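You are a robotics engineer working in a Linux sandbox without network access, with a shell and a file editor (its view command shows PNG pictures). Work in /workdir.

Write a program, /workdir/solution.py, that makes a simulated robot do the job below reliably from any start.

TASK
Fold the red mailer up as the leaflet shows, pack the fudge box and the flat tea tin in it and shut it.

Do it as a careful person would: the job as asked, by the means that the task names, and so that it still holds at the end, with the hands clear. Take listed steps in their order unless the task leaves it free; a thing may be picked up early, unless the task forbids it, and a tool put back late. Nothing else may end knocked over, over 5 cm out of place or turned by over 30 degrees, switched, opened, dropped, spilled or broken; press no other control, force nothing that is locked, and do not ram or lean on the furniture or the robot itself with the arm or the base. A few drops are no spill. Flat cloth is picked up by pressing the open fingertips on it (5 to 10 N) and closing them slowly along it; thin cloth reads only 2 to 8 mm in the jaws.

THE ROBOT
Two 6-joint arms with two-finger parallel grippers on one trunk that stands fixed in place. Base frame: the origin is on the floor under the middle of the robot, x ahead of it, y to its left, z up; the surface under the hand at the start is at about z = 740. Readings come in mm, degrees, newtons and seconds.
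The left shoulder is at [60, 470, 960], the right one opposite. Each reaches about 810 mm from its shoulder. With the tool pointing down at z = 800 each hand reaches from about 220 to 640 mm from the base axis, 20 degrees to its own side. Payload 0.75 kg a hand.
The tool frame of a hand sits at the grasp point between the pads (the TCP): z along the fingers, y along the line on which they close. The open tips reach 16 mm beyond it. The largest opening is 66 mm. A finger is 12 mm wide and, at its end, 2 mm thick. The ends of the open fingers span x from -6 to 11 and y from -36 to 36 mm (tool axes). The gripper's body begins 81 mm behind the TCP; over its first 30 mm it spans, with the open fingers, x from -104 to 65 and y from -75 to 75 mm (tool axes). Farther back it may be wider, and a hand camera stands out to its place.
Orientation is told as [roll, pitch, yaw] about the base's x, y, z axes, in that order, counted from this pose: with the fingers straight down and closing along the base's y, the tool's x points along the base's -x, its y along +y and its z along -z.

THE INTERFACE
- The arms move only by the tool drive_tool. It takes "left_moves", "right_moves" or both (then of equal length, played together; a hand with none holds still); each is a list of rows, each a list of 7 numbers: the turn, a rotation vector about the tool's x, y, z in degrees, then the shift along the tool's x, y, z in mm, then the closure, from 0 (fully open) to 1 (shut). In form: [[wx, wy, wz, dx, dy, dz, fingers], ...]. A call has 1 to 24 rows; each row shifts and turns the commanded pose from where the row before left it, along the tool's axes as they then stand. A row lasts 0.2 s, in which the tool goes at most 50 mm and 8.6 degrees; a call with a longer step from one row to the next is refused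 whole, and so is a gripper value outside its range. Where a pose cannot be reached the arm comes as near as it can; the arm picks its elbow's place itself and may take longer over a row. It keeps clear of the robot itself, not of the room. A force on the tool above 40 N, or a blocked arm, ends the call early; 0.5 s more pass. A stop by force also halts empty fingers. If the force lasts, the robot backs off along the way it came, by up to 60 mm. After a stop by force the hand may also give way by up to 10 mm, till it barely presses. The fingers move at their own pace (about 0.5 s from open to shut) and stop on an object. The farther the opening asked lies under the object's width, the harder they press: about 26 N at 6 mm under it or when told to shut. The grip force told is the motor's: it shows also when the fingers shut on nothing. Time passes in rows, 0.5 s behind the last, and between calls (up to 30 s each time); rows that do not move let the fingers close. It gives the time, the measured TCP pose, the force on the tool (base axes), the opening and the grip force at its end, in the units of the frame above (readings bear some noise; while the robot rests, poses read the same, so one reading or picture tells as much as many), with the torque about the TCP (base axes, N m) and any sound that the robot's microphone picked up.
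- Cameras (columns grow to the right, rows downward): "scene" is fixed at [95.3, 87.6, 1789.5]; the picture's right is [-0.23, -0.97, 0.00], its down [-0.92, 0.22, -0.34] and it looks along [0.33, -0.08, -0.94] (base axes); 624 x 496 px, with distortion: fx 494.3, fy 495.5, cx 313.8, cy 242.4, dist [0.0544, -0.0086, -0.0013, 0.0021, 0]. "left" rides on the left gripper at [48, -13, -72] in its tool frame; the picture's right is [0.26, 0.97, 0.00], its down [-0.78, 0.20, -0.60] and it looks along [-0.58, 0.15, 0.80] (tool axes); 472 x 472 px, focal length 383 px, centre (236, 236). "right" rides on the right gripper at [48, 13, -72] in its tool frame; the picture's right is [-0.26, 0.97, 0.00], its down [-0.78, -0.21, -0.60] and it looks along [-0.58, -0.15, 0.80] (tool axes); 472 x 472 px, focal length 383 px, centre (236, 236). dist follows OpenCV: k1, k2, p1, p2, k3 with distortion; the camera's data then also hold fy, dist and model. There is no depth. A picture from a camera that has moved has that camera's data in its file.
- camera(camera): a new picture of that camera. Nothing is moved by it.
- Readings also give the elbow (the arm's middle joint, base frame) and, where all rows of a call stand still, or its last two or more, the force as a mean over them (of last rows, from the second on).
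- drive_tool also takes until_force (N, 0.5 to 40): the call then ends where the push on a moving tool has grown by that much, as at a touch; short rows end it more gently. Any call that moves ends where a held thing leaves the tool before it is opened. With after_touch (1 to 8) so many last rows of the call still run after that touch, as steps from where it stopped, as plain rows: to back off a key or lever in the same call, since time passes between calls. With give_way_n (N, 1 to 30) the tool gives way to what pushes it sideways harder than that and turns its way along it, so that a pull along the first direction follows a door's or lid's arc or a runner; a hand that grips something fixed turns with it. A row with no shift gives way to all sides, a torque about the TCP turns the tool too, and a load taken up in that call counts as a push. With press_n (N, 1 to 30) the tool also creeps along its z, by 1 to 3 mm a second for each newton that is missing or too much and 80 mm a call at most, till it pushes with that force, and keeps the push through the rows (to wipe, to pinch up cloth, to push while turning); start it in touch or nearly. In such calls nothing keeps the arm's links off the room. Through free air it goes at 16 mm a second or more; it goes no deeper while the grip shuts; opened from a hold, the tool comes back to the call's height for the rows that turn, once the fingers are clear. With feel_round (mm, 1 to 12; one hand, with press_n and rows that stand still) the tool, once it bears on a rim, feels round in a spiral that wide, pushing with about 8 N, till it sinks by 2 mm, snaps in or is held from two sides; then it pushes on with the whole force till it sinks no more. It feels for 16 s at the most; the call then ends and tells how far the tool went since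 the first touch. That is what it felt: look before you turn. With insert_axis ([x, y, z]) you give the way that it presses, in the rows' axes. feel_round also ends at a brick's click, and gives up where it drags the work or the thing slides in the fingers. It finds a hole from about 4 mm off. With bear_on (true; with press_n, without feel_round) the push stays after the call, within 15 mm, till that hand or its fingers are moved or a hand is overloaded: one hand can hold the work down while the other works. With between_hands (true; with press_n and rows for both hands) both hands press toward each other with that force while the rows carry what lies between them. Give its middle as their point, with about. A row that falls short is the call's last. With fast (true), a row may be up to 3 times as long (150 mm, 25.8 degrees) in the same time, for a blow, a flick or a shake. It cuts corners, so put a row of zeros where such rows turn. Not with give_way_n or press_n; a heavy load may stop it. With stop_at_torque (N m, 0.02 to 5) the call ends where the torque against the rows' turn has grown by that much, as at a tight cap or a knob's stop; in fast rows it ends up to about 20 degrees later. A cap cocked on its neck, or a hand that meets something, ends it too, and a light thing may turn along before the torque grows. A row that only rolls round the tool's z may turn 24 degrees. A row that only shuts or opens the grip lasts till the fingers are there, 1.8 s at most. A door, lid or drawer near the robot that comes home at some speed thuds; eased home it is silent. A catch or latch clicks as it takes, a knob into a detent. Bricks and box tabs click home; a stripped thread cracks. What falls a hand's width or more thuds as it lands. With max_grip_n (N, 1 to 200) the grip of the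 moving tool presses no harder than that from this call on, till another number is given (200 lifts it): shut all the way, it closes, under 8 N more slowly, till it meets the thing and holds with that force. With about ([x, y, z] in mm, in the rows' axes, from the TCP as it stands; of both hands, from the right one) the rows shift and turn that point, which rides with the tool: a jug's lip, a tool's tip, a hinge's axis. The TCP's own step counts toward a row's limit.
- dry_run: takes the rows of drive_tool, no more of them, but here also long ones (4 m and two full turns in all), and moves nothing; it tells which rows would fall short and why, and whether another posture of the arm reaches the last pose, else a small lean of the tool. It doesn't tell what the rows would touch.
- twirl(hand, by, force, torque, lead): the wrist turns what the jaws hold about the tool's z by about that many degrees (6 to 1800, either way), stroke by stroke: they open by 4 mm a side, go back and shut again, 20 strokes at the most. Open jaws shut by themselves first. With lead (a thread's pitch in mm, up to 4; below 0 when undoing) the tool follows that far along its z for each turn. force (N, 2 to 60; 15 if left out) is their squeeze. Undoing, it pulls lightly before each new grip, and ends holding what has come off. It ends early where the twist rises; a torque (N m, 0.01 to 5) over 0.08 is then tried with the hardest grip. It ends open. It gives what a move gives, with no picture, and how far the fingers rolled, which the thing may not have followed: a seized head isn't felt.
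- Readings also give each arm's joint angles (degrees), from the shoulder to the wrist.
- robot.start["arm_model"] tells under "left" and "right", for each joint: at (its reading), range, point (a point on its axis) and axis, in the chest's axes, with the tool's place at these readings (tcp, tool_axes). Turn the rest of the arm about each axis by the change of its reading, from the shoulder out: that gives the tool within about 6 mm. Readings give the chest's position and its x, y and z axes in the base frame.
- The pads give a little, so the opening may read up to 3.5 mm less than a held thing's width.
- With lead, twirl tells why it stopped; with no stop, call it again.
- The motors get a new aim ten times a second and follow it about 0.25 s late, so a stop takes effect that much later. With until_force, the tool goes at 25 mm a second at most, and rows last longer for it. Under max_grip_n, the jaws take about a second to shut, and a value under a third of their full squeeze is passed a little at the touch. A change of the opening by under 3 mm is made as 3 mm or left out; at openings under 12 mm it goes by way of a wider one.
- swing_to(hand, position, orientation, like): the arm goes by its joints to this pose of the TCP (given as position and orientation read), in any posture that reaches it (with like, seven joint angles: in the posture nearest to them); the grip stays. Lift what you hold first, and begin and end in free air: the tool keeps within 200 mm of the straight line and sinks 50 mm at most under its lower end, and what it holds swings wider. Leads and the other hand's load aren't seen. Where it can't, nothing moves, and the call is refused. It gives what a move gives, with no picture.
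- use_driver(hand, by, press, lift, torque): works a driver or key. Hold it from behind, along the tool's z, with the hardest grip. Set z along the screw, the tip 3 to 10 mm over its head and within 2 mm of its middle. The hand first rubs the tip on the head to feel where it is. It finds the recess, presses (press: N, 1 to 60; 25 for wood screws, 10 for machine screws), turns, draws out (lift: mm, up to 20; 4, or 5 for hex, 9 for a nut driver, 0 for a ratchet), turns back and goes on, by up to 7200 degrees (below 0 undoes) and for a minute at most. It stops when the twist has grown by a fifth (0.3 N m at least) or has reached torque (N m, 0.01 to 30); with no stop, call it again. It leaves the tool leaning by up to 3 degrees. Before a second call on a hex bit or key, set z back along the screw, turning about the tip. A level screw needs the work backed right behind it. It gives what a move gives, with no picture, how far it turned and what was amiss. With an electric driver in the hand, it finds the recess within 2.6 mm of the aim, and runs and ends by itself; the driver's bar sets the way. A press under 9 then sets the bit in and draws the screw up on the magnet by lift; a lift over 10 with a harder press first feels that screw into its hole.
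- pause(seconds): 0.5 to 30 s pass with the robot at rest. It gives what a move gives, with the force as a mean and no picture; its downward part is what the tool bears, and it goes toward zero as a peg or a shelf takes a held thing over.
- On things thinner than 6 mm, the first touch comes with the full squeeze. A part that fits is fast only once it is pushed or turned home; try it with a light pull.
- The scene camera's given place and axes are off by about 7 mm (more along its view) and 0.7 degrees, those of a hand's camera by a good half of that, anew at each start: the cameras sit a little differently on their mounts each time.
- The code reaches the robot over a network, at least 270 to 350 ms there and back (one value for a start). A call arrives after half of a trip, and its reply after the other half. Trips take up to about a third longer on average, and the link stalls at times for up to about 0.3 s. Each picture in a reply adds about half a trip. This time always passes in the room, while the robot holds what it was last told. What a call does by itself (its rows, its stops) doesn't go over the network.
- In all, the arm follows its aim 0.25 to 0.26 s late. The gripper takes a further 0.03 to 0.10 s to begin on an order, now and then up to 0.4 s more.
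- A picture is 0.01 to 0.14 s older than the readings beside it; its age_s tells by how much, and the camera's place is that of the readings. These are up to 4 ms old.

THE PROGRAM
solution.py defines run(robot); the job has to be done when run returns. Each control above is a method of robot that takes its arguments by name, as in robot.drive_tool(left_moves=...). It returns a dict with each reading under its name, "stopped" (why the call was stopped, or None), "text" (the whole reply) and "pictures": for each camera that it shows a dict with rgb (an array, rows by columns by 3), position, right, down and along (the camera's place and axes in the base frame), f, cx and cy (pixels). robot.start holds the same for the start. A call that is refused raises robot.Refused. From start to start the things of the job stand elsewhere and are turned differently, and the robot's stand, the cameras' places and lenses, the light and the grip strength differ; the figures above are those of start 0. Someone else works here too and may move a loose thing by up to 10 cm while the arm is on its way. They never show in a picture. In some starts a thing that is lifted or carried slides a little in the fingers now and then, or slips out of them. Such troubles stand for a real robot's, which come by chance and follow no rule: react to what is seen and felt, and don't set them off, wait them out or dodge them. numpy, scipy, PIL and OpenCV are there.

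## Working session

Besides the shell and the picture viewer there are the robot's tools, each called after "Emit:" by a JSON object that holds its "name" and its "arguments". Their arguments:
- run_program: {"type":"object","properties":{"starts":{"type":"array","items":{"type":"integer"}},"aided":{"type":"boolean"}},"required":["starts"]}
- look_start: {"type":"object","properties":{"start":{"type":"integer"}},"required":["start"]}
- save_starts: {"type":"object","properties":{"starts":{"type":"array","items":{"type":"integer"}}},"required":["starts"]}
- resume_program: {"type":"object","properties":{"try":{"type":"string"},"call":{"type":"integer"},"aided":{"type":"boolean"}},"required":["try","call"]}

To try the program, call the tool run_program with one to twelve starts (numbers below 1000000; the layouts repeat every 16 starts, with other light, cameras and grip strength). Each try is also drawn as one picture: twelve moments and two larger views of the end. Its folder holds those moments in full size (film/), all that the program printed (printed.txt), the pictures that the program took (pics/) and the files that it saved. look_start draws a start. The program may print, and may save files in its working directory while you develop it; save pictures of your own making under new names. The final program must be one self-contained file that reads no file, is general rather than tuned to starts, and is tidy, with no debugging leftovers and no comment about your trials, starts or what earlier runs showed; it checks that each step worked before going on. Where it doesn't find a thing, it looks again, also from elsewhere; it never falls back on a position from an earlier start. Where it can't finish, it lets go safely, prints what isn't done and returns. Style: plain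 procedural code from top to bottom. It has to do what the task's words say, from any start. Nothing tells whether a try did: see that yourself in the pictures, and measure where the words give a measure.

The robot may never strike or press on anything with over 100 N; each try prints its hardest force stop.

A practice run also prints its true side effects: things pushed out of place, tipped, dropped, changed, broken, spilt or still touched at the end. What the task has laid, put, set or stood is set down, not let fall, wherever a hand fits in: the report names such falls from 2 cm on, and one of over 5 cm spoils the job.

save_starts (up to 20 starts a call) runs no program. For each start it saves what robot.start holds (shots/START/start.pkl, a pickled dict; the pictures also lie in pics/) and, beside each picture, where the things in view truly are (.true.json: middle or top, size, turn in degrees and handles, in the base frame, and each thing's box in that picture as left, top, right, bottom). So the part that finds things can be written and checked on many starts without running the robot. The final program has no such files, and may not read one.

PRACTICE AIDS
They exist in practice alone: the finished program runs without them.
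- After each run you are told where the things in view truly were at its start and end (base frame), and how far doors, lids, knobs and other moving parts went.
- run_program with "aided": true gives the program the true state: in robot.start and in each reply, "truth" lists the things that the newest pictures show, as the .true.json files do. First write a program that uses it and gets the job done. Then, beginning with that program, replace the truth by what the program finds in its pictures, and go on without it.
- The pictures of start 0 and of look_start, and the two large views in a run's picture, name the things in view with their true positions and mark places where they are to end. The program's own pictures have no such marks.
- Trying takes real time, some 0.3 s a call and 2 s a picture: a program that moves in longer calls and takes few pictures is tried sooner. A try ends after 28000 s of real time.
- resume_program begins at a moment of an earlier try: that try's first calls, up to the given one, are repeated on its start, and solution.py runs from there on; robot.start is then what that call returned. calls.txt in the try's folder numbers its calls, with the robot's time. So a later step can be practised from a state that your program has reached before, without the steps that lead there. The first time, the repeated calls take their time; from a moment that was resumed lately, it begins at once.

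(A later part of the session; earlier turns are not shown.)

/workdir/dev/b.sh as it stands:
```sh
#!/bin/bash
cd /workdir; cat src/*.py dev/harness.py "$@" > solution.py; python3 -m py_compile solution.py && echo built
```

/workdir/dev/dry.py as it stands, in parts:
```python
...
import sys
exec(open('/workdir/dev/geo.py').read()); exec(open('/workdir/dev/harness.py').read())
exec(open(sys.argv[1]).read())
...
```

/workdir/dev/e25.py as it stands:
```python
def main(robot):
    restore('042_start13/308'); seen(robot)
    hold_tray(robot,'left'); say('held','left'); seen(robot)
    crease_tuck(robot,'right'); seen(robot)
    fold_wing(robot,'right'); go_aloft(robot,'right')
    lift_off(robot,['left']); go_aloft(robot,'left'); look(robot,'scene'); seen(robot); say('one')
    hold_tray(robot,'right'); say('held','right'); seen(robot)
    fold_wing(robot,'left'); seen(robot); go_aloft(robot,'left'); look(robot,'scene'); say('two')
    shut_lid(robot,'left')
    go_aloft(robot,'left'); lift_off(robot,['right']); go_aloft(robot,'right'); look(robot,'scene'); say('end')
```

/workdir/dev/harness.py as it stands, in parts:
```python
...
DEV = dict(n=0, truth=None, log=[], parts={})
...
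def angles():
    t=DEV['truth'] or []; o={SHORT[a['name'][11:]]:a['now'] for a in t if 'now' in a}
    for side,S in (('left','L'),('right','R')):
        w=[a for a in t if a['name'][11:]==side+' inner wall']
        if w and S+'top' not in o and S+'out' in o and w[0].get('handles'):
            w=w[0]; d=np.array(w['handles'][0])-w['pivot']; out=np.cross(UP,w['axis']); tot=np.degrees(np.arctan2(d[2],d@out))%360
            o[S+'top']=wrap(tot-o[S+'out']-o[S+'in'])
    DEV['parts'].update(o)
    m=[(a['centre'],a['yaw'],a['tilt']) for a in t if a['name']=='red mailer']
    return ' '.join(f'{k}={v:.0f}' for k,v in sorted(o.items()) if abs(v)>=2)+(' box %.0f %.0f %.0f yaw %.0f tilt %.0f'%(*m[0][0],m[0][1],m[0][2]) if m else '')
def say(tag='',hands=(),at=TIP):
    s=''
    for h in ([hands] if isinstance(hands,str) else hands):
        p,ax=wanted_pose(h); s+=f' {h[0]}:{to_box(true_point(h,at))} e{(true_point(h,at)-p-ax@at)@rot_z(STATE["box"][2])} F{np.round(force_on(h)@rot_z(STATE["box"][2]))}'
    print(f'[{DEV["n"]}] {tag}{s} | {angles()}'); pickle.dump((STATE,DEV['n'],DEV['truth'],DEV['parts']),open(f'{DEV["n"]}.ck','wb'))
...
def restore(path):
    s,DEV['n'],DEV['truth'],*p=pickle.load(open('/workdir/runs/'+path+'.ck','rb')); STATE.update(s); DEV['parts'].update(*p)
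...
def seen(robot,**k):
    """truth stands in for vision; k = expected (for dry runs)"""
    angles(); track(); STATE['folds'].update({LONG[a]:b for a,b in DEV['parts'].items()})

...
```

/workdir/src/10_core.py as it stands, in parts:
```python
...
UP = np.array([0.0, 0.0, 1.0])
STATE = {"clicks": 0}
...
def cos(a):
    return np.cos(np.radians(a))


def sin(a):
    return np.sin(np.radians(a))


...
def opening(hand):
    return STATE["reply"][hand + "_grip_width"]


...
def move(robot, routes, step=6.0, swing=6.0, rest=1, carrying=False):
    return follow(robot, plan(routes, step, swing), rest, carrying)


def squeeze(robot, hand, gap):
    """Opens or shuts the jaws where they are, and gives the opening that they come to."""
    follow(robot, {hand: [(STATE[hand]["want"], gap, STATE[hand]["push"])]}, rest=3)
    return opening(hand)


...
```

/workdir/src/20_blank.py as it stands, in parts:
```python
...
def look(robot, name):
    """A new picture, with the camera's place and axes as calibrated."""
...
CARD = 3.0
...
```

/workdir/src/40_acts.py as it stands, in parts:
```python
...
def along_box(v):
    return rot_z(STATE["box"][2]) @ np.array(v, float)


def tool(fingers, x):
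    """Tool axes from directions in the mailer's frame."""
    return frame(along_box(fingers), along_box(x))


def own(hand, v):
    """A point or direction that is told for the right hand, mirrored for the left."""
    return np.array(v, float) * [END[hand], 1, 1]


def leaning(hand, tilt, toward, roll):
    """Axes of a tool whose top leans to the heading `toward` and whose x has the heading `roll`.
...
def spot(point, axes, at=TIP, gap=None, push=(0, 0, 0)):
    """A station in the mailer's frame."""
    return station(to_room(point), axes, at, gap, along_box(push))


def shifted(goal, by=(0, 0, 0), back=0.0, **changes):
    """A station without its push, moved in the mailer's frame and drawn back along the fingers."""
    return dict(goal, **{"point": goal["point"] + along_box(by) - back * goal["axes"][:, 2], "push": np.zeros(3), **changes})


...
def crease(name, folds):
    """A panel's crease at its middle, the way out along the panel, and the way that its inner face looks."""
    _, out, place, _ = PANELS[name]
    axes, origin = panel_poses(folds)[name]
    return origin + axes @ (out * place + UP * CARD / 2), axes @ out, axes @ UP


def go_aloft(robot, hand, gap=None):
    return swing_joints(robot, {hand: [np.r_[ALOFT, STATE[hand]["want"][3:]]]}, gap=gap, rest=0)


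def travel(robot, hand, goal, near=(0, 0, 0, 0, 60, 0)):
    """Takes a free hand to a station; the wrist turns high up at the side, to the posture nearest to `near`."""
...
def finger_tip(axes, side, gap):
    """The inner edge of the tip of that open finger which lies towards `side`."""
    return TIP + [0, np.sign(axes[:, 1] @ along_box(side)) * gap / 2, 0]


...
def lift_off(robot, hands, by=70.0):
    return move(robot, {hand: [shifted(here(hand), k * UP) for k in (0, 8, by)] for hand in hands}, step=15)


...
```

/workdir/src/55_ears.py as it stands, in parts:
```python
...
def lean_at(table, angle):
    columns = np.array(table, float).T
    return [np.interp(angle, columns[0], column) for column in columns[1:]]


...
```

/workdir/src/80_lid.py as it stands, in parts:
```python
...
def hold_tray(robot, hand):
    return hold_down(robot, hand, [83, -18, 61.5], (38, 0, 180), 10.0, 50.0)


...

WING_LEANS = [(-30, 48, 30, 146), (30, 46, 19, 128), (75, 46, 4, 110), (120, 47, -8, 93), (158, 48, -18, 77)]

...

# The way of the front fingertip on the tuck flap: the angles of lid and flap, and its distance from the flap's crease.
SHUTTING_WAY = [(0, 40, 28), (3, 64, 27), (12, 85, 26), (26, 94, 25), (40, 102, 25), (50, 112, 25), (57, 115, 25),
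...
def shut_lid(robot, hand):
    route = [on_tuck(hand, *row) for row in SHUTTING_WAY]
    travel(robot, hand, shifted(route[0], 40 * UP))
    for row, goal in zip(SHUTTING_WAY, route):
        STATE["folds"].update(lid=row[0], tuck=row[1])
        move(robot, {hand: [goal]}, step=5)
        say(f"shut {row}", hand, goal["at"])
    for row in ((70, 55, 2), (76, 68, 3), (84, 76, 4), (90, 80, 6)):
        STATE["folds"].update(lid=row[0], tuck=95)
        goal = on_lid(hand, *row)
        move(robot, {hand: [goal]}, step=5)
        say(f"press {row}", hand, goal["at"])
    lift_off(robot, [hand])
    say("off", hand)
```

Emit:
{"name": "resume_program", "arguments": {"try": "042_start13", "call": 308, "aided": true}}

```text
start 13: the program ran to its end; ended at 1033 s after 68 calls; force stops 0; side effects: none; picture: runs/043_start13/film.png
truly, at the start (base frame, mm): red mailer middle [330.0, -1.0, 741.0], turned -79.0 degrees; fudge box middle [269.0, 352.0, 748.0], turned 148.0 degrees; red mailer inside top [334.0, 0.0, 743.0], turned -79.0 degrees; flat tea tin middle [351.0, -321.0, 748.0], turned 112.0 degrees; red mailer left back ear middle [387.0, 120.0, 741.0], turned to 0.0 degrees (shut 90.0, open 0.0); red mailer left lid wing middle [468.0, 126.0, 741.0], turned to 0.0 degrees (shut 90.0, open 0.0); red mailer left inner wall middle [295.0, 177.0, 741.0], turned to -0.0 degrees (shut 90.0, open 0.0); red mailer right outer wall middle [353.0, -116.0, 741.0], turned to -0.0 degrees (shut 90.0, open 0.0); red mailer left wall top middle [301.0, 146.0, 741.0], turned to -0.0 degrees (shut 90.0, open 0.0); red mailer right wall top middle [360.0, -148.0, 741.0], turned to -0.0 degrees (shut 90.0, open 0.0); red mailer right front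 ear middle [274.0, -122.0, 741.0], turned to -0.0 degrees (shut 90.0, open 0.0); red mailer right inner wall middle [366.0, -179.0, 741.0], turned to -0.0 degrees (shut 90.0, open 0.0); red mailer left outer wall middle [308.0, 114.0, 741.0], turned to -0.0 degrees (shut 90.0, open 0.0); red mailer right back ear middle [429.0, -91.0, 741.0], turned to 0.0 degrees (shut 90.0, open 0.0); red mailer front wall middle [252.0, -17.0, 741.0], turned to 0.0 degrees (shut 90.0, open 0.0); red mailer back wall middle [410.0, 15.0, 741.0], turned to -0.0 degrees (shut 90.0, open 0.0)
truly, at the end (base frame, mm): red mailer middle [369.0, -7.0, 741.0], turned -77.0 degrees; fudge box middle [369.0, 2.0, 751.0], turned -73.0 degrees; red mailer inside top [372.0, -7.0, 743.0], turned -77.0 degrees; flat tea tin middle [366.0, -13.0, 768.0], turned 100.0 degrees; red mailer right lid wing middle [411.0, -82.0, 846.0], turned to 75.9 degrees (shut 90.0, open 0.0); red mailer tuck flap middle [385.0, -4.0, 913.0], turned to 44.5 degrees (shut 90.0, open 0.0); red mailer left lid wing middle [374.0, 80.0, 846.0], turned to 71.8 degrees (shut 90.0, open 0.0); red mailer right wall top middle [388.0, -90.0, 799.0], turned to 94.6 degrees (shut 90.0, open 0.0); red mailer lid middle [412.0, 3.0, 849.0], turned to 9.2 degrees (shut 90.0, open 0.0); red mailer left wall top middle [349.0, 76.0, 799.0], turned to 94.8 degrees (shut 90.0, open 0.0); red mailer right inner wall middle [387.0, -87.0, 771.0], turned to 84.7 degrees (shut 90.0, open 0.0); red mailer left outer wall middle [349.0, 79.0, 771.0], turned to 89.5 degrees (shut 90.0, open 0.0); red mailer left inner wall middle [350.0, 72.0, 771.0], turned to 84.5 degrees (shut 90.0, open 0.0); red mailer front wall middle [318.0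, -19.0, 770.0], turned to 89.7 degrees (shut 90.0, open 0.0)
truly, parts that move: red mailer left back ear turns from 90 (shut) to 0 (open) degrees: 0 at the start, 0 to 0 on the way, 0 at the end; red mailer left lid wing turns from 90 (shut) to 0 (open) degrees: 0 at the start, 0 to 148.7 on the way, 71.8 at the end; red mailer left inner wall turns from 90 (shut) to 0 (open) degrees: -0 at the start, -0 to 84.8 on the way, 84.5 at the end; red mailer right outer wall turns from 90 (shut) to 0 (open) degrees: -0 at the start, -0 to 90.4 on the way, 89.5 at the end; red mailer left wall top turns from 90 (shut) to 0 (open) degrees: -0 at the start, -0 to 96.1 on the way, 94.8 at the end; red mailer right wall top turns from 90 (shut) to 0 (open) degrees: -0 at the start, -0 to 95 on the way, 94.6 at the end; red mailer right front ear turns from 90 (shut) to 0 (open) degrees: -0 at the start, -0 to -0 on the way, -0 at the end; red mailer right inner wall turns from 90 (shut) to 0 (open) degrees: -0 at the start, -0 to 85.1 on the way, 84.7 at the end
n=85 Rout=90 Rtop=94 Rwing=76 TUCK=87 box 389 -10 741 yaw -90 tilt 0
[361] shut (26, 94, 25) l:[-14.7 -12.6 143.6] e[-0.7  1.7  5.9] F[5. 4. 4.] | B=91 F=90 LID=19 Lin=84 Lout=90 Ltop=95 Lwing=77 Rin=85 Rout=90 Rtop=94 Rwing=82 TUCK=95 box 389 -10 741 yaw -90 tilt 0
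[362] shut (40, 102, 25) l:[-14.9 -25.8 121.9] e[-0.9  2.9  4.8] F[4. 6. 2.] | B=91 F=90 LID=16 Lin=84 Lout=90 Ltop=95 Lwing=77 Rin=85 Rout=90 Rtop=94 Rwing=80 TUCK=58 box 389 -10 741 yaw -90 tilt 0
[363] shut (50, 112, 25) l:[-16.6 -25.2 104.4] e[-2.6  8.3  4.1] F[1. 5. 6.] | B=91 F=90 LID=20 Lin=84 Lout=90 Ltop=95 Lwing=77 Rin=85 Rout=90 Rtop=94 Rwing=82 TUCK=57 box 389 -10 741 yaw -90 tilt 0
[364] shut (57, 115, 25) l:[-16.6 -27.2  97.3] e[-2.6  9.3  7.9] F[-0.  5.  7.] | B=91 F=90 LID=24 Lin=84 Lout=90 Ltop=95 Lwing=77 Rin=85 Rout=90 Rtop=94 Rwing=85 TUCK=57 box 389 -10 741 yaw -90 tilt 0
[365] shut (63, 112, 24) l:[-16.1 -28.   92.4] e[-2.1 12.3 11.2] F[-4.  4. 10.] | B=91 F=90 LID=26 Lin=84 Lout=90 Ltop=95 Lwing=77 Rin=85 Rout=90 Rtop=94 Rwing=86 TUCK=57 box 389 -10 741 yaw -90 tilt 0
[366] shut (69, 108, 21) l:[-15.1 -26.5  89.6] e[-1.1 17.  15. ] F[-0.  7. 12.] | B=91 F=90 LID=26 Lin=84 Lout=90 Ltop=95 Lwing=76 Rin=85 Rout=90 Rtop=94 Rwing=86 TUCK=57 box 389 -10 741 yaw -90 tilt 0
[367] press (70, 55, 2) l:[-19.1  20.5 101.9] e[-5.1 20.2 21.7] F[ 1. 10.  9.] | B=91 F=90 LID=26 Lin=84 Lout=90 Ltop=95 Lwing=75 Rin=85 Rout=90 Rtop=94 Rwing=86 TUCK=57 box 383 -9 741 yaw -86 tilt 0
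[368] press (76, 68, 3) l:[-22.4  11.1 101.3] e[-8.4 25.2 23.4] F[-0. 13. 11.] | B=91 F=90 LID=26 Lin=84 Lout=90 Ltop=96 Lwing=74 Rin=85 Rout=90 Rtop=94 Rwing=86 TUCK=56 box 376 -8 741 yaw -82 tilt 0
[369] press (84, 76, 4) l:[-22.4   9.2 100.6] e[-8.4 33.2 31.1] F[-7. 13. 20.] | B=91 F=90 LID=27 Lin=83 Lout=90 Ltop=96 Lwing=73 Rin=85 Rout=90 Rtop=95 Rwing=86 TUCK=56 box 375 -8 741 yaw -81 tilt 0
[370] press (90, 80, 6) l:[-21.4   9.   98.2] e[-7.4 37.5 36.7] F[-7. 15. 29.] | B=91 F=90 LID=27 Lin=83 Lout=90 Ltop=96 Lwing=72 Rin=85 Rout=90 Rtop=94 Rwing=86 TUCK=56 box 374 -8 741 yaw -81 tilt 0
   !! 371 stopped in row 7 (left hand): the held thing left the tool; the commanded pose is now the measured one
[372] off l:[-21.2 -18.2 156.3] e[-1.4 -0.2 -4.8] F[ 1. -0. -3.] | B=91 F=90 LID=13 Lin=84 Lout=90 Ltop=95 Lwing=72 Rin=85 Rout=90 Rtop=95 Rwing=76 TUCK=52 box 368 -7 741 yaw -77 tilt 0
[376] end | B=89 F=90 LID=9 Lin=84 Lout=90 Ltop=95 Lwing=72 Rin=85 Rout=90 Rtop=95 Rwing=76 TUCK=44 box 369 -7 741 yaw -77 tilt 0
```

```bash
cd /workdir; sed 's/Lin=.*Rtop=[0-9]*//' runs/043_start13/printed.txt | head -30
```

```text
[311] held l:[-78.3 -21.4  63.7] e[ 0.7 -3.4 -0.9] F[ 0.  2. 16.] | B=89 F=90 LID=-6  box 387 -12 741 yaw -90 tilt 0
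[314] around r:[ 51.4  62.2 180.3] e[-0.6 -1.1 -2.1] F[ 2. -3.  1.] | B=89 F=90 LID=-6  box 387 -12 741 yaw -90 tilt 0
[315] grip 2.0 r:[ 51.4  62.6 180.4] e[-0.6 -0.7 -2.1] F[ 2. -3.  2.] | B=90 F=90 LID=-5  box 387 -11 741 yaw -90 tilt 0
[316] tuck 40 r:[ 51.1  33.7 176.8] e[-0.9 -2.4 -0.6] F[-1.  1.  0.] | B=90 F=90 LID=3  TUCK=34 box 387 -11 741 yaw -90 tilt 0
[317] tuck 80 r:[ 51.   26.9 164.5] e[-1.  -1.   1.3] F[-1.  1.  3.] | B=90 F=90 LID=2  TUCK=76 box 387 -11 741 yaw -90 tilt 0
[318] tuck 112.0 r:[ 50.9  29.4 153.1] e[-1.1  0.1  3.1] F[ 3. -2.  5.] | B=90 F=90  Rwing=-8 TUCK=110 box 387 -11 741 yaw -90 tilt 0
[319] tuck 66 r:[ 50.9  27.2 168.9] e[-1.1 -2.4  0.1] F[-1.  0. -0.] | B=91 F=90 LID=2  TUCK=63 box 387 -11 741 yaw -90 tilt 0
[320] free r:[120.5  16.  174.6] e[ 0.1 -0.3 -0.1] F[-1.  3. -3.] | B=91 F=90 LID=-2  TUCK=57 box 387 -11 741 yaw -90 tilt 0
[326] behind r:[99.1 70.6 83.4] e[ 1.7 -0.6 -2.6] F[-1. -0.  1.] | B=91 F=90 LID=-2  TUCK=57 box 387 -11 741 yaw -90 tilt 0
[327] wing 30 r:[107.5  43.6  83.7] e[ 4.4  1.  -2.3] F[ 0.  5. -2.] | B=91 F=90  Rwing=18 TUCK=57 box 386 -11 742 yaw -90 tilt 0
[328] wing 80 r:[84.9 23.4 85.3] e[ 0.2 -2.5 -0.7] F[1. 3. 0.] | B=91 F=90 LID=-2  Rwing=76 TUCK=57 box 386 -11 743 yaw -91 tilt 1
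[329] wing 120 r:[67.  25.8 87.1] e[-0.9 -0.5  1.1] F[ 1.  2. -2.] | B=90 F=90 LID=-4  Rwing=117 TUCK=57 box 387 -11 742 yaw -90 tilt 1
[330] wing 158.0 r:[55.5 38.5 84.5] e[ 0.9  2.2 -1.5] F[ 1. -1.  1.] | B=88 F=90 LID=-5  Rwing=147 TUCK=57 box 388 -11 741 yaw -89 tilt 0
[331] out r:[153.8  32.8 147.8] e[ 1.1 -0.  -0.8] F[-1.  2. -2.] | B=89 F=90 LID=-4  Rwing=76 TUCK=57 box 388 -11 741 yaw -89 tilt 0
[335] one | B=89 F=90 LID=-4  Rwing=76 TUCK=57 box 388 -10 741 yaw -89 tilt 0
[341] held r:[ 79.1 -21.2  65.1] e[ 0.1 -3.2  0.5] F[ 0.  0. 19.] | B=89 F=90 LID=-4  Rwing=76 TUCK=57 box 388 -10 741 yaw -89 tilt 0
[346] behind l:[-98.9  71.3  84.1] e[-1.5  0.  -1.9] F[-0. -0.  1.] | B=89 F=90 LID=-4  Rwing=76 TUCK=57 box 388 -10 741 yaw -89 tilt 0
[347] wing 30 l:[-106.8   43.5   83.5] e[-3.8  0.8 -2.5] F[ 0.  5. -2.] | B=91 F=90  Rwing=76 TUCK=57 box 388 -10 742 yaw -89 tilt 0
[348] wing 80 l:[-85.1  24.6  84.6] e[-0.4 -1.3 -1.4] F[-1.  3. -2.] | B=91 F=90 LID=-2  Rwing=76 TUCK=57 box 388 -10 742 yaw -89 tilt 0
[349] wing 120 l:[-68.1  25.7  86. ] e[-0.2 -0.5 -0. ] F[-0.  2. -2.] | B=90 F=90 LID=-4  Rwing=76 TUCK=57 box 388 -10 742 yaw -89 tilt 0
[350] wing 158.0 l:[-56.4  38.3  84.8] e[-1.9  2.  -1.2] F[-4. -4.  1.] | B=88 F=90 LID=-6  Rwing=76 TUCK=57 box 389 -10 741 yaw -89 tilt 0
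[351] out l:[-152.9   31.6  147.5] e[-0.2 -1.2 -1. ] F[ 1.  2. -1.] | B=89 F=90 LID=-4  Rwing=76 TUCK=57 box 389 -10 741 yaw -90 tilt 0
[353] two | B=89 F=90 LID=-4  Rwing=76 TUCK=57 box 389 -10 741 yaw -90 tilt 0
[358] shut (0, 40, 28) l:[-14.1  31.5 180.7] e[-0.1 -3.1 -0.7] F[1. 1. 2.] | B=89 F=90 LID=-3  Rwing=76 TUCK=61 box 389 -10 741 yaw -90 tilt 0
[359] shut (3, 64, 27) l:[-14.9  22.2 171.6] e[-0.9  0.1  0.8] F[3. 4. 2.] | B=90 F=90  Rwing=76 TUCK=74 box 389 -10 741 yaw -90 tilt 0
[360] shut (12, 85, 26) l:[-14.9   4.2 157.8] e[-0.9 -0.7  2.6] F[3. 3. 2.] | B=91 F=90 LID=8  Rwing=76 TUCK=87 box 389 -10 741 yaw -90 tilt 0
[361] shut (26, 94, 25) l:[-14.7 -12.6 143.6] e[-0.7  1.7  5.9] F[5. 4. 4.] | B=91 F=90 LID=19  Rwing=82 TUCK=95 box 389 -10 741 yaw -90 tilt 0
[362] shut (40, 102, 25) l:[-14.9 -25.8 121.9] e[-0.9  2.9  4.8] F[4. 6. 2.] | B=91 F=90 LID=16  Rwing=80 TUCK=58 box 389 -10 741 yaw -90 tilt 0
[363] shut (50, 112, 25) l:[-16.6 -25.2 104.4] e[-2.6  8.3  4.1] F[1. 5. 6.] | B=91 F=90 LID=20  Rwing=82 TUCK=57 box 389 -10 741 yaw -90 tilt 0
[364] shut (57, 115, 25) l:[-16.6 -27.2  97.3] e[-2.6  9.3  7.9] F[-0.  5.  7.] | B=91 F=90 LID=24  Rwing=85 TUCK=57 box 389 -10 741 yaw -90 tilt 0
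```

```bash
cd /workdir; python3 - <<'E'
s=open('src/80_lid.py').read()
i=s.index('WING_LEANS ='); j=s.index('# The way of the front fingertip')
s=s[:i]+'''def at_wing(hand, angle, gap=36.0, force=0.0):
    """The front fingertip on the outside of a wing, low down, where it has little hold on the lid."""
    _, out, face = crease(f"{hand} wing", {"back": 90, f"{hand} wing": angle})
    axes = tool(own(hand, [-cos(25), 0, -sin(25)]), -UP)
    point = own(hand, [77.3, 52, 88]) + 25 * out - np.interp(angle, [90, 160], [3, 1.5]) * face
    return spot(point, axes, finger_tip(axes, [0, -1, 0], gap), gap, force * face)


def fold_wing(robot, hand):
    """Pushes a wing round and pinches it against the lid, so that it springs back to about square."""
    name = f"{hand} wing"
    start = at_wing(hand, -30, 10.0)
    travel(robot, hand, shifted(start, back=70))
    move(robot, {hand: [start]}, step=10, rest=0)
    say("behind", hand)
    for a0, a1 in ((-30, 30), (30, 80), (80, 135)):
        STATE["folds"][name] = a1
        move(robot, {hand: [at_wing(hand, a, np.interp(a, [0, 60], [10, 34]), np.interp(a, [0, 90], [0, 2])) for a in np.linspace(a0, a1, 6)[1:]]}, step=7, rest=1)
        say(f"wing {a1}", hand)
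    STATE["folds"][name] = 168
    move(robot, {hand: [at_wing(hand, 150, 22.0), at_wing(hand, 168, 8.0)]}, step=4, rest=1)
    say(f"pinch {opening(hand)}", hand)
    squeeze(robot, hand, 3.0)
    say(f"pinch {opening(hand)}", hand)
    back = [at_wing(hand, a, 34.0) for a in (135, 110, 85)]
    STATE["folds"][name] = 88
    move(robot, {hand: back + [shifted(back[-1], back=80)]}, step=10, rest=0)
    say("out", hand)


'''+s[j:]
open('src/80_lid.py','w').write(s)
E
cat > dev/e26.py <<'E'
def main(robot):
    restore('043_start13/320'); seen(robot)
    fold_wing(robot,'right'); go_aloft(robot,'right')
    lift_off(robot,['left']); go_aloft(robot,'left'); look(robot,'scene'); seen(robot); say('one')
    hold_tray(robot,'right'); say('held','right'); seen(robot)
    fold_wing(robot,'left'); seen(robot); go_aloft(robot,'left'); look(robot,'scene'); say('two')
    shut_lid(robot,'left')
    go_aloft(robot,'left'); lift_off(robot,['right']); go_aloft(robot,'right'); look(robot,'scene'); say('end')
E
python3 - <<'E'
s=open('/workdir/dev/harness.py').read()
s=s.replace("for k,v in sorted(o.items()) if abs(v)>=2)","for k,v in sorted(o.items()) if abs(v)>=2 and not (k[1:] in ('in','out','top','be','fe') and DEV.get('terse') and abs(v-90)<7))")
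open('/workdir/dev/harness.py','w').write(s)
E
sed -i "s/seen(robot)$/seen(robot); DEV['terse']=1/" dev/e26.py
python3 dev/dry.py dev/e26.py -q | head -18; dev/b.sh dev/e26.py
```

```text
behind       r.f~right wing:-4 [  23.   40.  100.   90.   57. -135.]
wing 30       [  24.   38.  105.   92.   56. -138.]
wing 80       [  26.   38.  105.   94.   55. -138.]
wing 135      [  29.   40.  101.   95.   53. -136.]
pinch 8.0     [  30.   40.  100.   95.   52. -135.]
pinch 3.0    r.f~lid:-2 r.f~right wing:-2 [  30.   40.  100.   95.   52. -135.]
out          r.f~right wing:-5 [  17.   30.  112.   86.   60. -137.]
one          
held          [ 39.  28. 110.  64.  33.  76.]
behind       l.f~left wing:-3 [  25.   41.   98.   91.   55. -134.]
wing 30       [  26.   38.  103.   94.   55. -137.]
wing 80       [  28.   38.  103.   96.   53. -137.]
wing 135      [  31.   40.   99.   96.   51. -134.]
pinch 8.0     [  32.   41.   98.   96.   51. -134.]
pinch 3.0    l.f~lid:-2 l.f~left wing:-2 [  32.   41.   98.   96.   51. -134.]
out          l.f~left wing:-6 [  19.   30.  111.   88.   59. -136.]
two          
shut (0, 40, 28)  [ 44.  40.  56.  18.  68. 130.]
built
```

```bash
cd /workdir; sed -i 's/start = at_wing(hand, -30, 10.0)/start = shifted(at_wing(hand, -30, 10.0), [0, 10, 0])/' src/80_lid.py; python3 dev/dry.py dev/e26.py | head -2; dev/b.sh dev/e26.py
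```

```text
behind       
wing 30      
built
```

Emit:
{"name": "resume_program", "arguments": {"try": "043_start13", "call": 320, "aided": true}}

```text
start 13: the program ran to its end; ended at 1013 s after 50 calls; force stops 0; side effects: none; picture: runs/044_start13/film.png
truly, at the start (base frame, mm): red mailer middle [330.0, -1.0, 741.0], turned -79.0 degrees; fudge box middle [269.0, 352.0, 748.0], turned 148.0 degrees; red mailer inside top [334.0, 0.0, 743.0], turned -79.0 degrees; flat tea tin middle [351.0, -321.0, 748.0], turned 112.0 degrees; red mailer left back ear middle [387.0, 120.0, 741.0], turned to 0.0 degrees (shut 90.0, open 0.0); red mailer left lid wing middle [468.0, 126.0, 741.0], turned to 0.0 degrees (shut 90.0, open 0.0); red mailer left inner wall middle [295.0, 177.0, 741.0], turned to -0.0 degrees (shut 90.0, open 0.0); red mailer right outer wall middle [353.0, -116.0, 741.0], turned to -0.0 degrees (shut 90.0, open 0.0); red mailer left wall top middle [301.0, 146.0, 741.0], turned to -0.0 degrees (shut 90.0, open 0.0); red mailer right wall top middle [360.0, -148.0, 741.0], turned to -0.0 degrees (shut 90.0, open 0.0); red mailer right front ear middle [274.0, -122.0, 741.0], turned to -0.0 degrees (shut 90.0, open 0.0); red mailer right inner wall middle [366.0, -179.0, 741.0], turned to -0.0 degrees (shut 90.0, open 0.0); red mailer left outer wall middle [308.0, 114.0, 741.0], turned to -0.0 degrees (shut 90.0, open 0.0); red mailer right back ear middle [429.0, -91.0, 741.0], turned to 0.0 degrees (shut 90.0, open 0.0); red mailer front wall middle [252.0, -17.0, 741.0], turned to 0.0 degrees (shut 90.0, open 0.0); red mailer back wall middle [410.0, 15.0, 741.0], turned to -0.0 degrees (shut 90.0, open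 0.0)
truly, at the end (base frame, mm): red mailer middle [336.0, 5.0, 741.0], turned -82.0 degrees; fudge box middle [337.0, 15.0, 751.0], turned -78.0 degrees; flat tea tin middle [334.0, 0.0, 768.0], turned 94.0 degrees; red mailer left lid wing middle [339.0, 105.0, 836.0], turned to -4.6 degrees (shut 90.0, open 0.0); red mailer right lid wing middle [371.0, -86.0, 843.0], turned to -30.4 degrees (shut 90.0, open 0.0); red mailer left wall top middle [324.0, 90.0, 799.0], turned to 95.0 degrees (shut 90.0, open 0.0); red mailer left outer wall middle [324.0, 93.0, 771.0], turned to 89.5 degrees (shut 90.0, open 0.0); red mailer right wall top middle [347.0, -79.0, 799.0], turned to 94.1 degrees (shut 90.0, open 0.0); red mailer left inner wall middle [325.0, 86.0, 771.0], turned to 84.3 degrees (shut 90.0, open 0.0); red mailer lid middle [351.0, 7.0, 835.0], turned to 43.6 degrees (shut 90.0, open 0.0); red mailer tuck flap middle [292.0, -1.0, 863.0], turned to 62.3 degrees (shut 90.0, open 0.0); red mailer back wall middle [386.0, 12.0, 771.0], turned to 91.0 degrees (shut 90.0, open 0.0)
truly, parts that move: red mailer left back ear turns from 90 (shut) to 0 (open) degrees: 0 at the start, 0 to 0 on the way, 0 at the end; red mailer left lid wing turns from 90 (shut) to 0 (open) degrees: 0 at the start, -17 to 22.6 on the way, -4.6 at the end; red mailer left inner wall turns from 90 (shut) to 0 (open) degrees: -0 at the start, -0 to 84.9 on the way, 84.3 at the end; red mailer right outer wall turns from 90 (shut) to 0 (open) degrees: -0 at the start, -0 to 90.5 on the way, 89.5 at the end; red mailer left wall top turns from 90 (shut) to 0 (open) degrees: -0 at the start, -0 to 95.3 on the way, 95 at the end; red mailer right wall top turns from 90 (shut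) to 0 (open) degrees: -0 at the start, -0 to 94.7 on the way, 94.1 at the end; red mailer right front ear turns from 90 (shut) to 0 (open) degrees: -0 at the start, -0 to -0 on the way, -0 at the end; red mailer right inner wall turns from 90 (shut) to 0 (open) degrees: -0 at the start, -0 to 85.2 on the way, 85.2 at the end
52.5   42.7  118.6] e[ 2.5 -1.7 -3.2] F[ 0.  3. -2.] | B=91 F=90 Lwing=9 Rwing=10 TUCK=56 box 356 -7 741 yaw -88 tilt 0
[348] two | B=91 F=90 Lwing=9 Rwing=10 TUCK=56 box 356 -7 741 yaw -88 tilt 0
[352] shut (0, 40, 28) l:[-13.8  31.6 180.5] e[ 0.2 -3.1 -0.9] F[1. 0. 2.] | B=91 F=90 Lwing=9 Rwing=10 TUCK=56 box 355 -6 741 yaw -88 tilt 0
[353] shut (3, 64, 27) l:[-12.9  20.5 171.9] e[ 1.1 -1.5  1.1] F[3. 4. 2.] | B=91 F=90 LID=4 Lwing=9 Rwing=10 TUCK=63 box 355 -6 741 yaw -88 tilt 0
[354] shut (12, 85, 26) l:[-13.1   3.1 160. ] e[ 0.9 -1.8  4.9] F[6. 3. 2.] | B=91 F=90 LID=12 Lwing=9 Rwing=10 TUCK=76 box 355 -6 741 yaw -88 tilt 0
[355] shut (26, 94, 25) l:[-13.6 -15.8 143.2] e[ 0.4 -1.5  5.4] F[4. 2. 3.] | B=91 F=90 LID=24 Lwing=9 Rwing=10 TUCK=87 box 355 -6 741 yaw -88 tilt 0
[356] shut (40, 102, 25) l:[-11.3 -32.4 120.3] e[ 2.7 -3.7  3.2] F[-0. -1.  5.] | B=91 F=90 LID=32 Lwing=9 Rwing=5 TUCK=100 box 355 -6 741 yaw -88 tilt 0
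[357] shut (50, 112, 25) l:[-12.9 -30.7 103.9] e[1.1 2.8 3.5] F[ 1.  2. 13.] | B=91 F=90 LID=26 Lwing=8 Rwing=7 TUCK=113 box 355 -6 741 yaw -88 tilt 0
[358] shut (57, 115, 25) l:[-13.2 -33.9  98.1] e[0.8 2.6 8.7] F[-3. -0. 10.] | B=91 F=90 LID=29 Lwing=8 Rwing=7 TUCK=107 box 355 -6 741 yaw -88 tilt 0
[359] shut (63, 112, 24) l:[-13.1 -34.3  93.4] e[ 0.9  6.  12.2] F[-2.  1. 12.] | B=91 F=90 LID=32 Lwing=8 Rwing=5 TUCK=109 box 355 -6 741 yaw -88 tilt 0
[360] shut (69, 108, 21) l:[-12.6 -34.3  90. ] e[ 1.4  9.2 15.4] F[-5. -0. 15.] | B=91 F=90 LID=33 Lwing=8 TUCK=110 box 355 -6 741 yaw -88 tilt 0
[361] press (70, 55, 2) l:[-12.4  17.2 100.8] e[ 1.6 16.8 20.6] F[ 4. 10. 10.] | B=91 F=90 LID=36 Lwing=8 Rwing=-6 TUCK=107 box 355 -6 741 yaw -88 tilt 0
[362] press (76, 68, 3) l:[-15.3   7.   99.4] e[-1.3 21.1 21.5] F[ 5. 13. 10.] | B=91 F=90 LID=38 Lwing=8 Rwing=-8 TUCK=106 box 348 -5 741 yaw -85 tilt 0
   !! 363 stopped in row 4 (left hand): the held thing left the tool; the commanded pose is now the measured one
[364] press (84, 76, 4) l:[-15.9 -17.7  71.1] e[-1.9  6.3  1.7] F[ 5.  7. 14.] | B=91 F=89 LID=77 Lwing=-17 Rwing=-55 TUCK=100 box 340 -3 741 yaw -80 tilt 0
[365] press (90, 80, 6) l:[-15.6 -17.9  71. ] e[-1.6 10.6  9.5] F[-9.  3. 31.] | B=91 F=89 LID=77 Lwing=-17 Rwing=-56 TUCK=100 box 340 -3 741 yaw -80 tilt 0
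[366] off l:[-16.6 -46.7 132.8] e[-1.  -1.4 -2.4] F[ 0.  0. -2.] | B=91 F=89 LID=77 Lwing=-17 Rwing=-55 TUCK=99 box 340 -3 741 yaw -80 tilt 0
[370] end | B=91 LID=44 Lwing=-5 Rwing=-30 TUCK=62 box 336 5 741 yaw -82 tilt 0
```

```bash
cd /workdir; head -20 runs/044_start13/printed.txt; head -12 runs/044_start13/calls.txt | cut -c1-200; sed -n 320,332p runs/044_start13/calls.txt | cut -c1-200
```

```text
[323] behind r:[98.6 79.1 87.1] e[ 1.1 -3.  -0.9] F[ 2. -3.  1.] | B=91 F=90 LID=-2 TUCK=57 box 387 -11 741 yaw -90 tilt 0
[324] wing 30 r:[103.4  53.   87.1] e[ 2.9 -0.1 -0.9] F[ 1.  4. -2.] | B=91 F=90 Rwing=18 TUCK=57 box 384 -12 742 yaw -92 tilt 0
[325] wing 80 r:[93.  51.8 87.5] e[ 8.4  6.9 -0.5] F[8. 4. 1.] | B=91 F=90 LID=8 Rwing=26 TUCK=56 box 383 -12 742 yaw -92 tilt 1
[326] wing 135 r:[68.9 59.5 89.9] e[7.9 9.6 1.9] F[8. 0. 4.] | B=91 F=90 LID=9 Rwing=20 TUCK=56 box 382 -12 742 yaw -93 tilt 0
[327] pinch 7.2 r:[58.1 52.1 87.4] e[ 5.   2.8 -0.6] F[ 4. -1.  2.] | B=91 F=90 LID=8 Rwing=18 TUCK=56 box 382 -12 741 yaw -93 tilt 0
[328] pinch 3.2 r:[56.5 51.6 87.2] e[ 3.4  2.3 -0.8] F[3. 0. 2.] | B=91 F=90 LID=7 Rwing=15 TUCK=56 box 381 -12 741 yaw -94 tilt 0
[329] out r:[155.1  44.8 121.4] e[ 0.1  0.4 -0.4] F[-1.  3. -2.] | B=91 F=90 Rwing=10 TUCK=56 box 373 -13 741 yaw -99 tilt 0
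[333] one | B=91 F=90 Rwing=10 TUCK=56 box 373 -13 741 yaw -99 tilt 0
[337] held r:[ 80.9 -21.1  64.4] e[ 1.9 -3.1 -0.2] F[ 1.  1. 23.] | B=91 F=90 Rwing=10 TUCK=56 box 373 -12 741 yaw -99 tilt 0
[340] behind l:[-95.4  80.6  88.3] e[ 2.1 -1.5  0.3] F[-1. -3.  1.] | B=91 F=90 Rwing=10 TUCK=56 box 373 -12 741 yaw -99 tilt 0
[341] wing 30 l:[-101.4   53.1   85.5] e[-0.9 -0.  -2.5] F[-1.  5. -2.] | B=91 F=90 LID=5 Lwing=18 Rwing=10 TUCK=56 box 371 -11 742 yaw -98 tilt 0
[342] wing 80 l:[-91.6  52.9  88.4] e[-7.   8.   0.4] F[-6.  7. -2.] | B=91 F=90 LID=8 Lwing=23 Rwing=10 TUCK=56 box 369 -10 744 yaw -97 tilt 2
[343] wing 135 l:[-65.7  58.6  90.5] e[-4.6  8.7  2.5] F[-5. -2.  2.] | B=91 F=90 LID=9 Lwing=19 Rwing=10 TUCK=56 box 366 -10 743 yaw -95 tilt 1
[344] pinch 7.2 l:[-55.   52.6  87.5] e[-1.9  3.2 -0.5] F[-3. -1.  2.] | B=91 F=90 LID=7 Lwing=14 Rwing=10 TUCK=56 box 366 -9 742 yaw -95 tilt 0
[345] pinch 3.2 l:[-53.5  52.9  87. ] e[-0.3  3.5 -1. ] F[-3. -2.  1.] | B=91 F=90 LID=5 Lwing=10 Rwing=10 TUCK=56 box 365 -9 742 yaw -94 tilt 0
[346] out l:[-152.5   42.7  118.6] e[ 2.5 -1.7 -3.2] F[ 0.  3. -2.] | B=91 F=90 Lwing=9 Rwing=10 TUCK=56 box 356 -7 741 yaw -88 tilt 0
[348] two | B=91 F=90 Lwing=9 Rwing=10 TUCK=56 box 356 -7 741 yaw -88 tilt 0
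[352] shut (0, 40, 28) l:[-13.8  31.6 180.5] e[ 0.2 -3.1 -0.9] F[1. 0. 2.] | B=91 F=90 Lwing=9 Rwing=10 TUCK=56 box 355 -6 741 yaw -88 tilt 0
[353] shut (3, 64, 27) l:[-12.9  20.5 171.9] e[ 1.1 -1.5  1.1] F[3. 4. 2.] | B=91 F=90 LID=4 Lwing=9 Rwing=10 TUCK=63 box 355 -6 741 yaw -88 tilt 0
[354] shut (12, 85, 26) l:[-13.1   3.1 160. ] e[ 0.9 -1.8  4.9] F[6. 3. 2.] | B=91 F=90 LID=12 Lwing=9 Rwing=10 TUCK=76 box 355 -6 741 yaw -88 tilt 0
1 1.8 s swing_to
2 4.0 s swing_to
3 4.3 s camera
4 9.7 s drive_tool
5 10.1 s camera
6 13.3 s drive_tool
7 13.7 s camera
8 19.6 s drive_tool
9 21.6 s drive_tool
10 21.9 s camera
11 25.2 s drive_tool
12 25.5 s camera
320 878.9 s drive_tool
321 884.6 s drive_tool
322 888.2 s drive_tool
323 890.5 s drive_tool
324 893.2 s drive_tool
325 895.2 s drive_tool
326 897.3 s drive_tool
327 899.0 s drive_tool
328 900.9 s drive_tool
329 904.5 s drive_tool
330 907.4 s drive_tool
331 910.0 s drive_tool
332 912.5 s drive_tool
```

View /workdir/runs/044_start13/film.png

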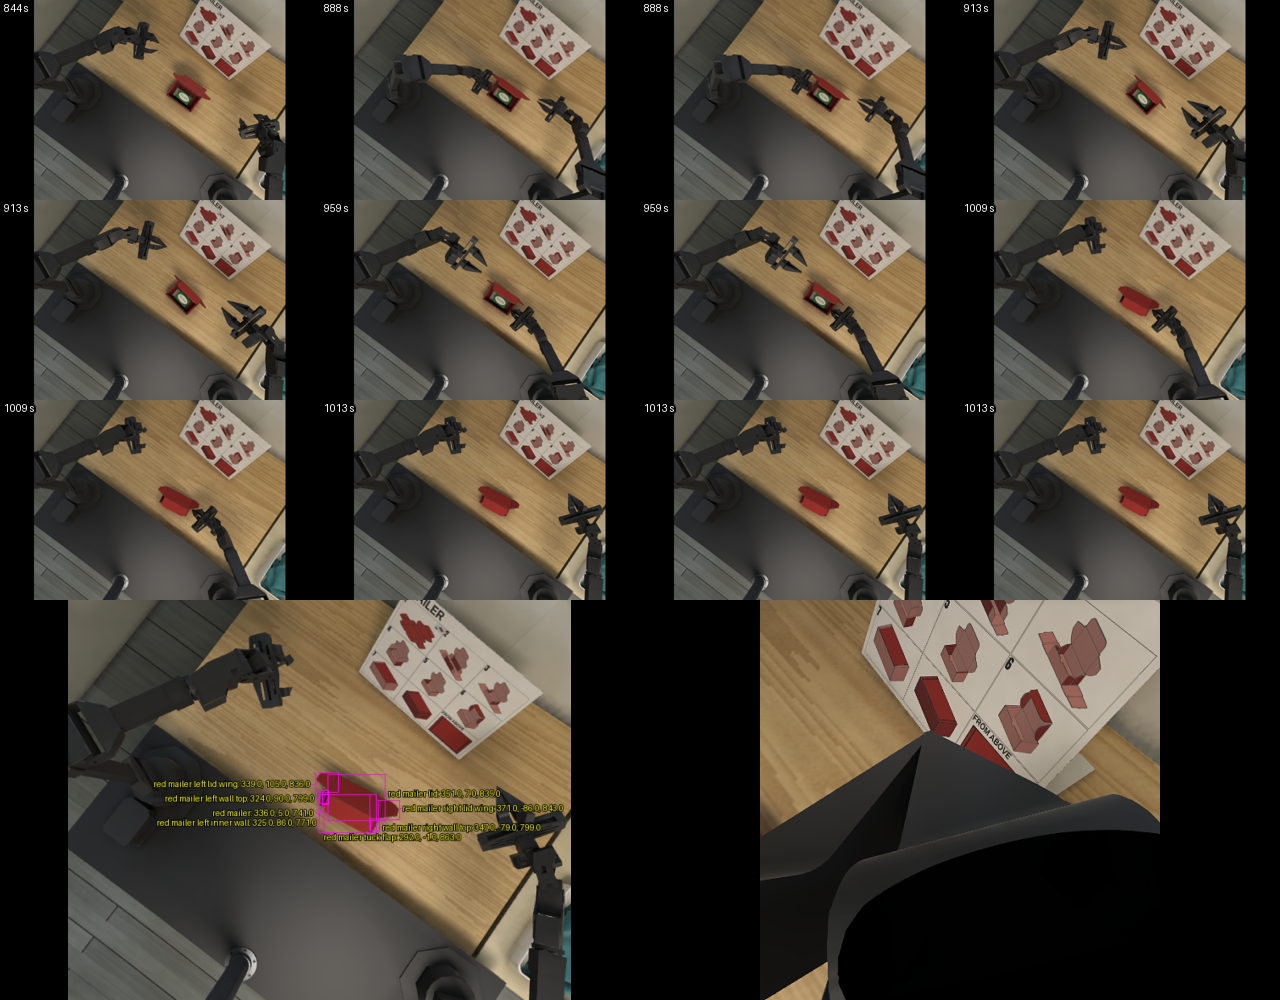

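```bash
cd /workdir; python3 - <<'E'
s=open('src/80_lid.py').read()
i=s.index('def at_wing'); j=s.index('# The way of the front fingertip')
s=s[:i]+'''# Rows of a wing's angle, the tool's lean at it and the opening.
WING_WAY = [(-35, 48, 34, 165, 0), (30, 47, 26, 165, 0), (65, 48, 14, 170, 0), (100, 52, 4, 178, 36), (135, 54, 0, 180, 32),
            (150, 54, 0, 180, 22), (168, 54, 0, 180, 8)]


def at_wing(hand, angle, force=0.0):
    """The front fingertip on the outside of a wing, low down, where it has little hold on the lid."""
    _, out, face = crease(f"{hand} wing", {"back": 90, f"{hand} wing": angle})
    *lean, gap = lean_at(WING_WAY, angle)
    axes = leaning(hand, *lean)
    clear = CARD / 2 + np.abs(along_box(face) @ axes) @ [5, 1.5 * (angle < 90), 0]
    point = own(hand, [77.3, 52, 87]) + 27 * out - clear * face
    return spot(point, axes, finger_tip(axes, [0, -1, 0], gap), gap, force * face)


def fold_wing(robot, hand):
    """Pushes a wing round and pinches it against the lid, so that it springs back to about square."""
    name = f"{hand} wing"
    start = at_wing(hand, -35)
    travel(robot, hand, shifted(start, back=70))
    move(robot, {hand: [start]}, step=10, rest=0)
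    say("behind", hand)
    for a0, a1 in ((-35, 30), (30, 65), (65, 100), (100, 135)):
        STATE["folds"][name] = a1
        move(robot, {hand: [at_wing(hand, a, np.interp(a, [0, 90], [0, 3])) for a in np.linspace(a0, a1, 6)[1:]]}, step=7, rest=1)
        say(f"wing {a1}", hand, at_wing(hand, a1)["at"])
    STATE["folds"][name] = 168
    move(robot, {hand: [at_wing(hand, 150), at_wing(hand, 168)]}, step=4, rest=1)
    say(f"pinch {opening(hand)}", hand)
    squeeze(robot, hand, 3.0)
    say(f"pinch {opening(hand)}", hand)
    back = [at_wing(hand, a) for a in (135, 115, 100)]
    STATE["folds"][name] = 88
    move(robot, {hand: back + [shifted(back[-1], own(hand, [14, 0, 0])), shifted(back[-1], own(hand, [14, 0, 0]), 80)]}, step=10, rest=0)
    say("out", hand)


'''+s[j:]
open('src/80_lid.py','w').write(s)
E
python3 dev/dry.py dev/e26.py -q | head -18; dev/b.sh dev/e26.py
```

```text
behind        [ 25.  51.  66.  48.  79. 113.]
wing 30       [ 26.  41.  85.  53.  66. 103.]
wing 65       [28. 35. 96. 62. 55. 87.]
wing 100      [29. 36. 99. 75. 48. 66.]
wing 135      [ 31.  36. 100.  81.  45.  58.]
pinch 8.0     [32. 37. 98. 81. 44. 60.]
pinch 3.0    r.f~lid:-3 r.f~right wing:-3 [32. 37. 98. 81. 44. 60.]
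out          r.f~right wing:-6 [ 20.  26. 106.  67.  56.  67.]
one          
held          [ 39.  28. 110.  64.  33.  76.]
behind        [ 27.  52.  64.  49.  78. 116.]
wing 30       [ 28.  42.  83.  53.  65. 105.]
wing 65       [30. 36. 95. 63. 53. 89.]
wing 100      [31. 37. 98. 75. 46. 68.]
wing 135      [33. 37. 98. 81. 43. 60.]
pinch 8.0     [34. 38. 96. 81. 43. 62.]
pinch 3.0    l.f~lid:-3 l.f~left wing:-3 [34. 38. 96. 81. 43. 62.]
out          l.f~left wing:-6 [ 22.  26. 105.  68.  54.  68.]
built
```

```bash
cd /workdir; sed -i 's/(65, 48, 14, 170, 0)/(65, 48, 14, 170, 34)/; s/(30, 47, 26, 165, 0)/(30, 47, 26, 165, 14)/; s/(-35, 48, 34, 165, 0)/(-35, 48, 34, 165, 14)/' src/80_lid.py; sed -i 's/    lift_off(robot, \[hand\])$/    lift_off(robot, [hand], 110)/' src/80_lid.py; python3 dev/dry.py dev/e26.py | head -8; dev/b.sh dev/e26.py
```

```text
behind       
wing 30      
wing 65      
wing 100     
wing 135     
pinch 8.0    
pinch 3.0    r.f~lid:-3 r.f~right wing:-3
out          r.f~right wing:-6
built
```

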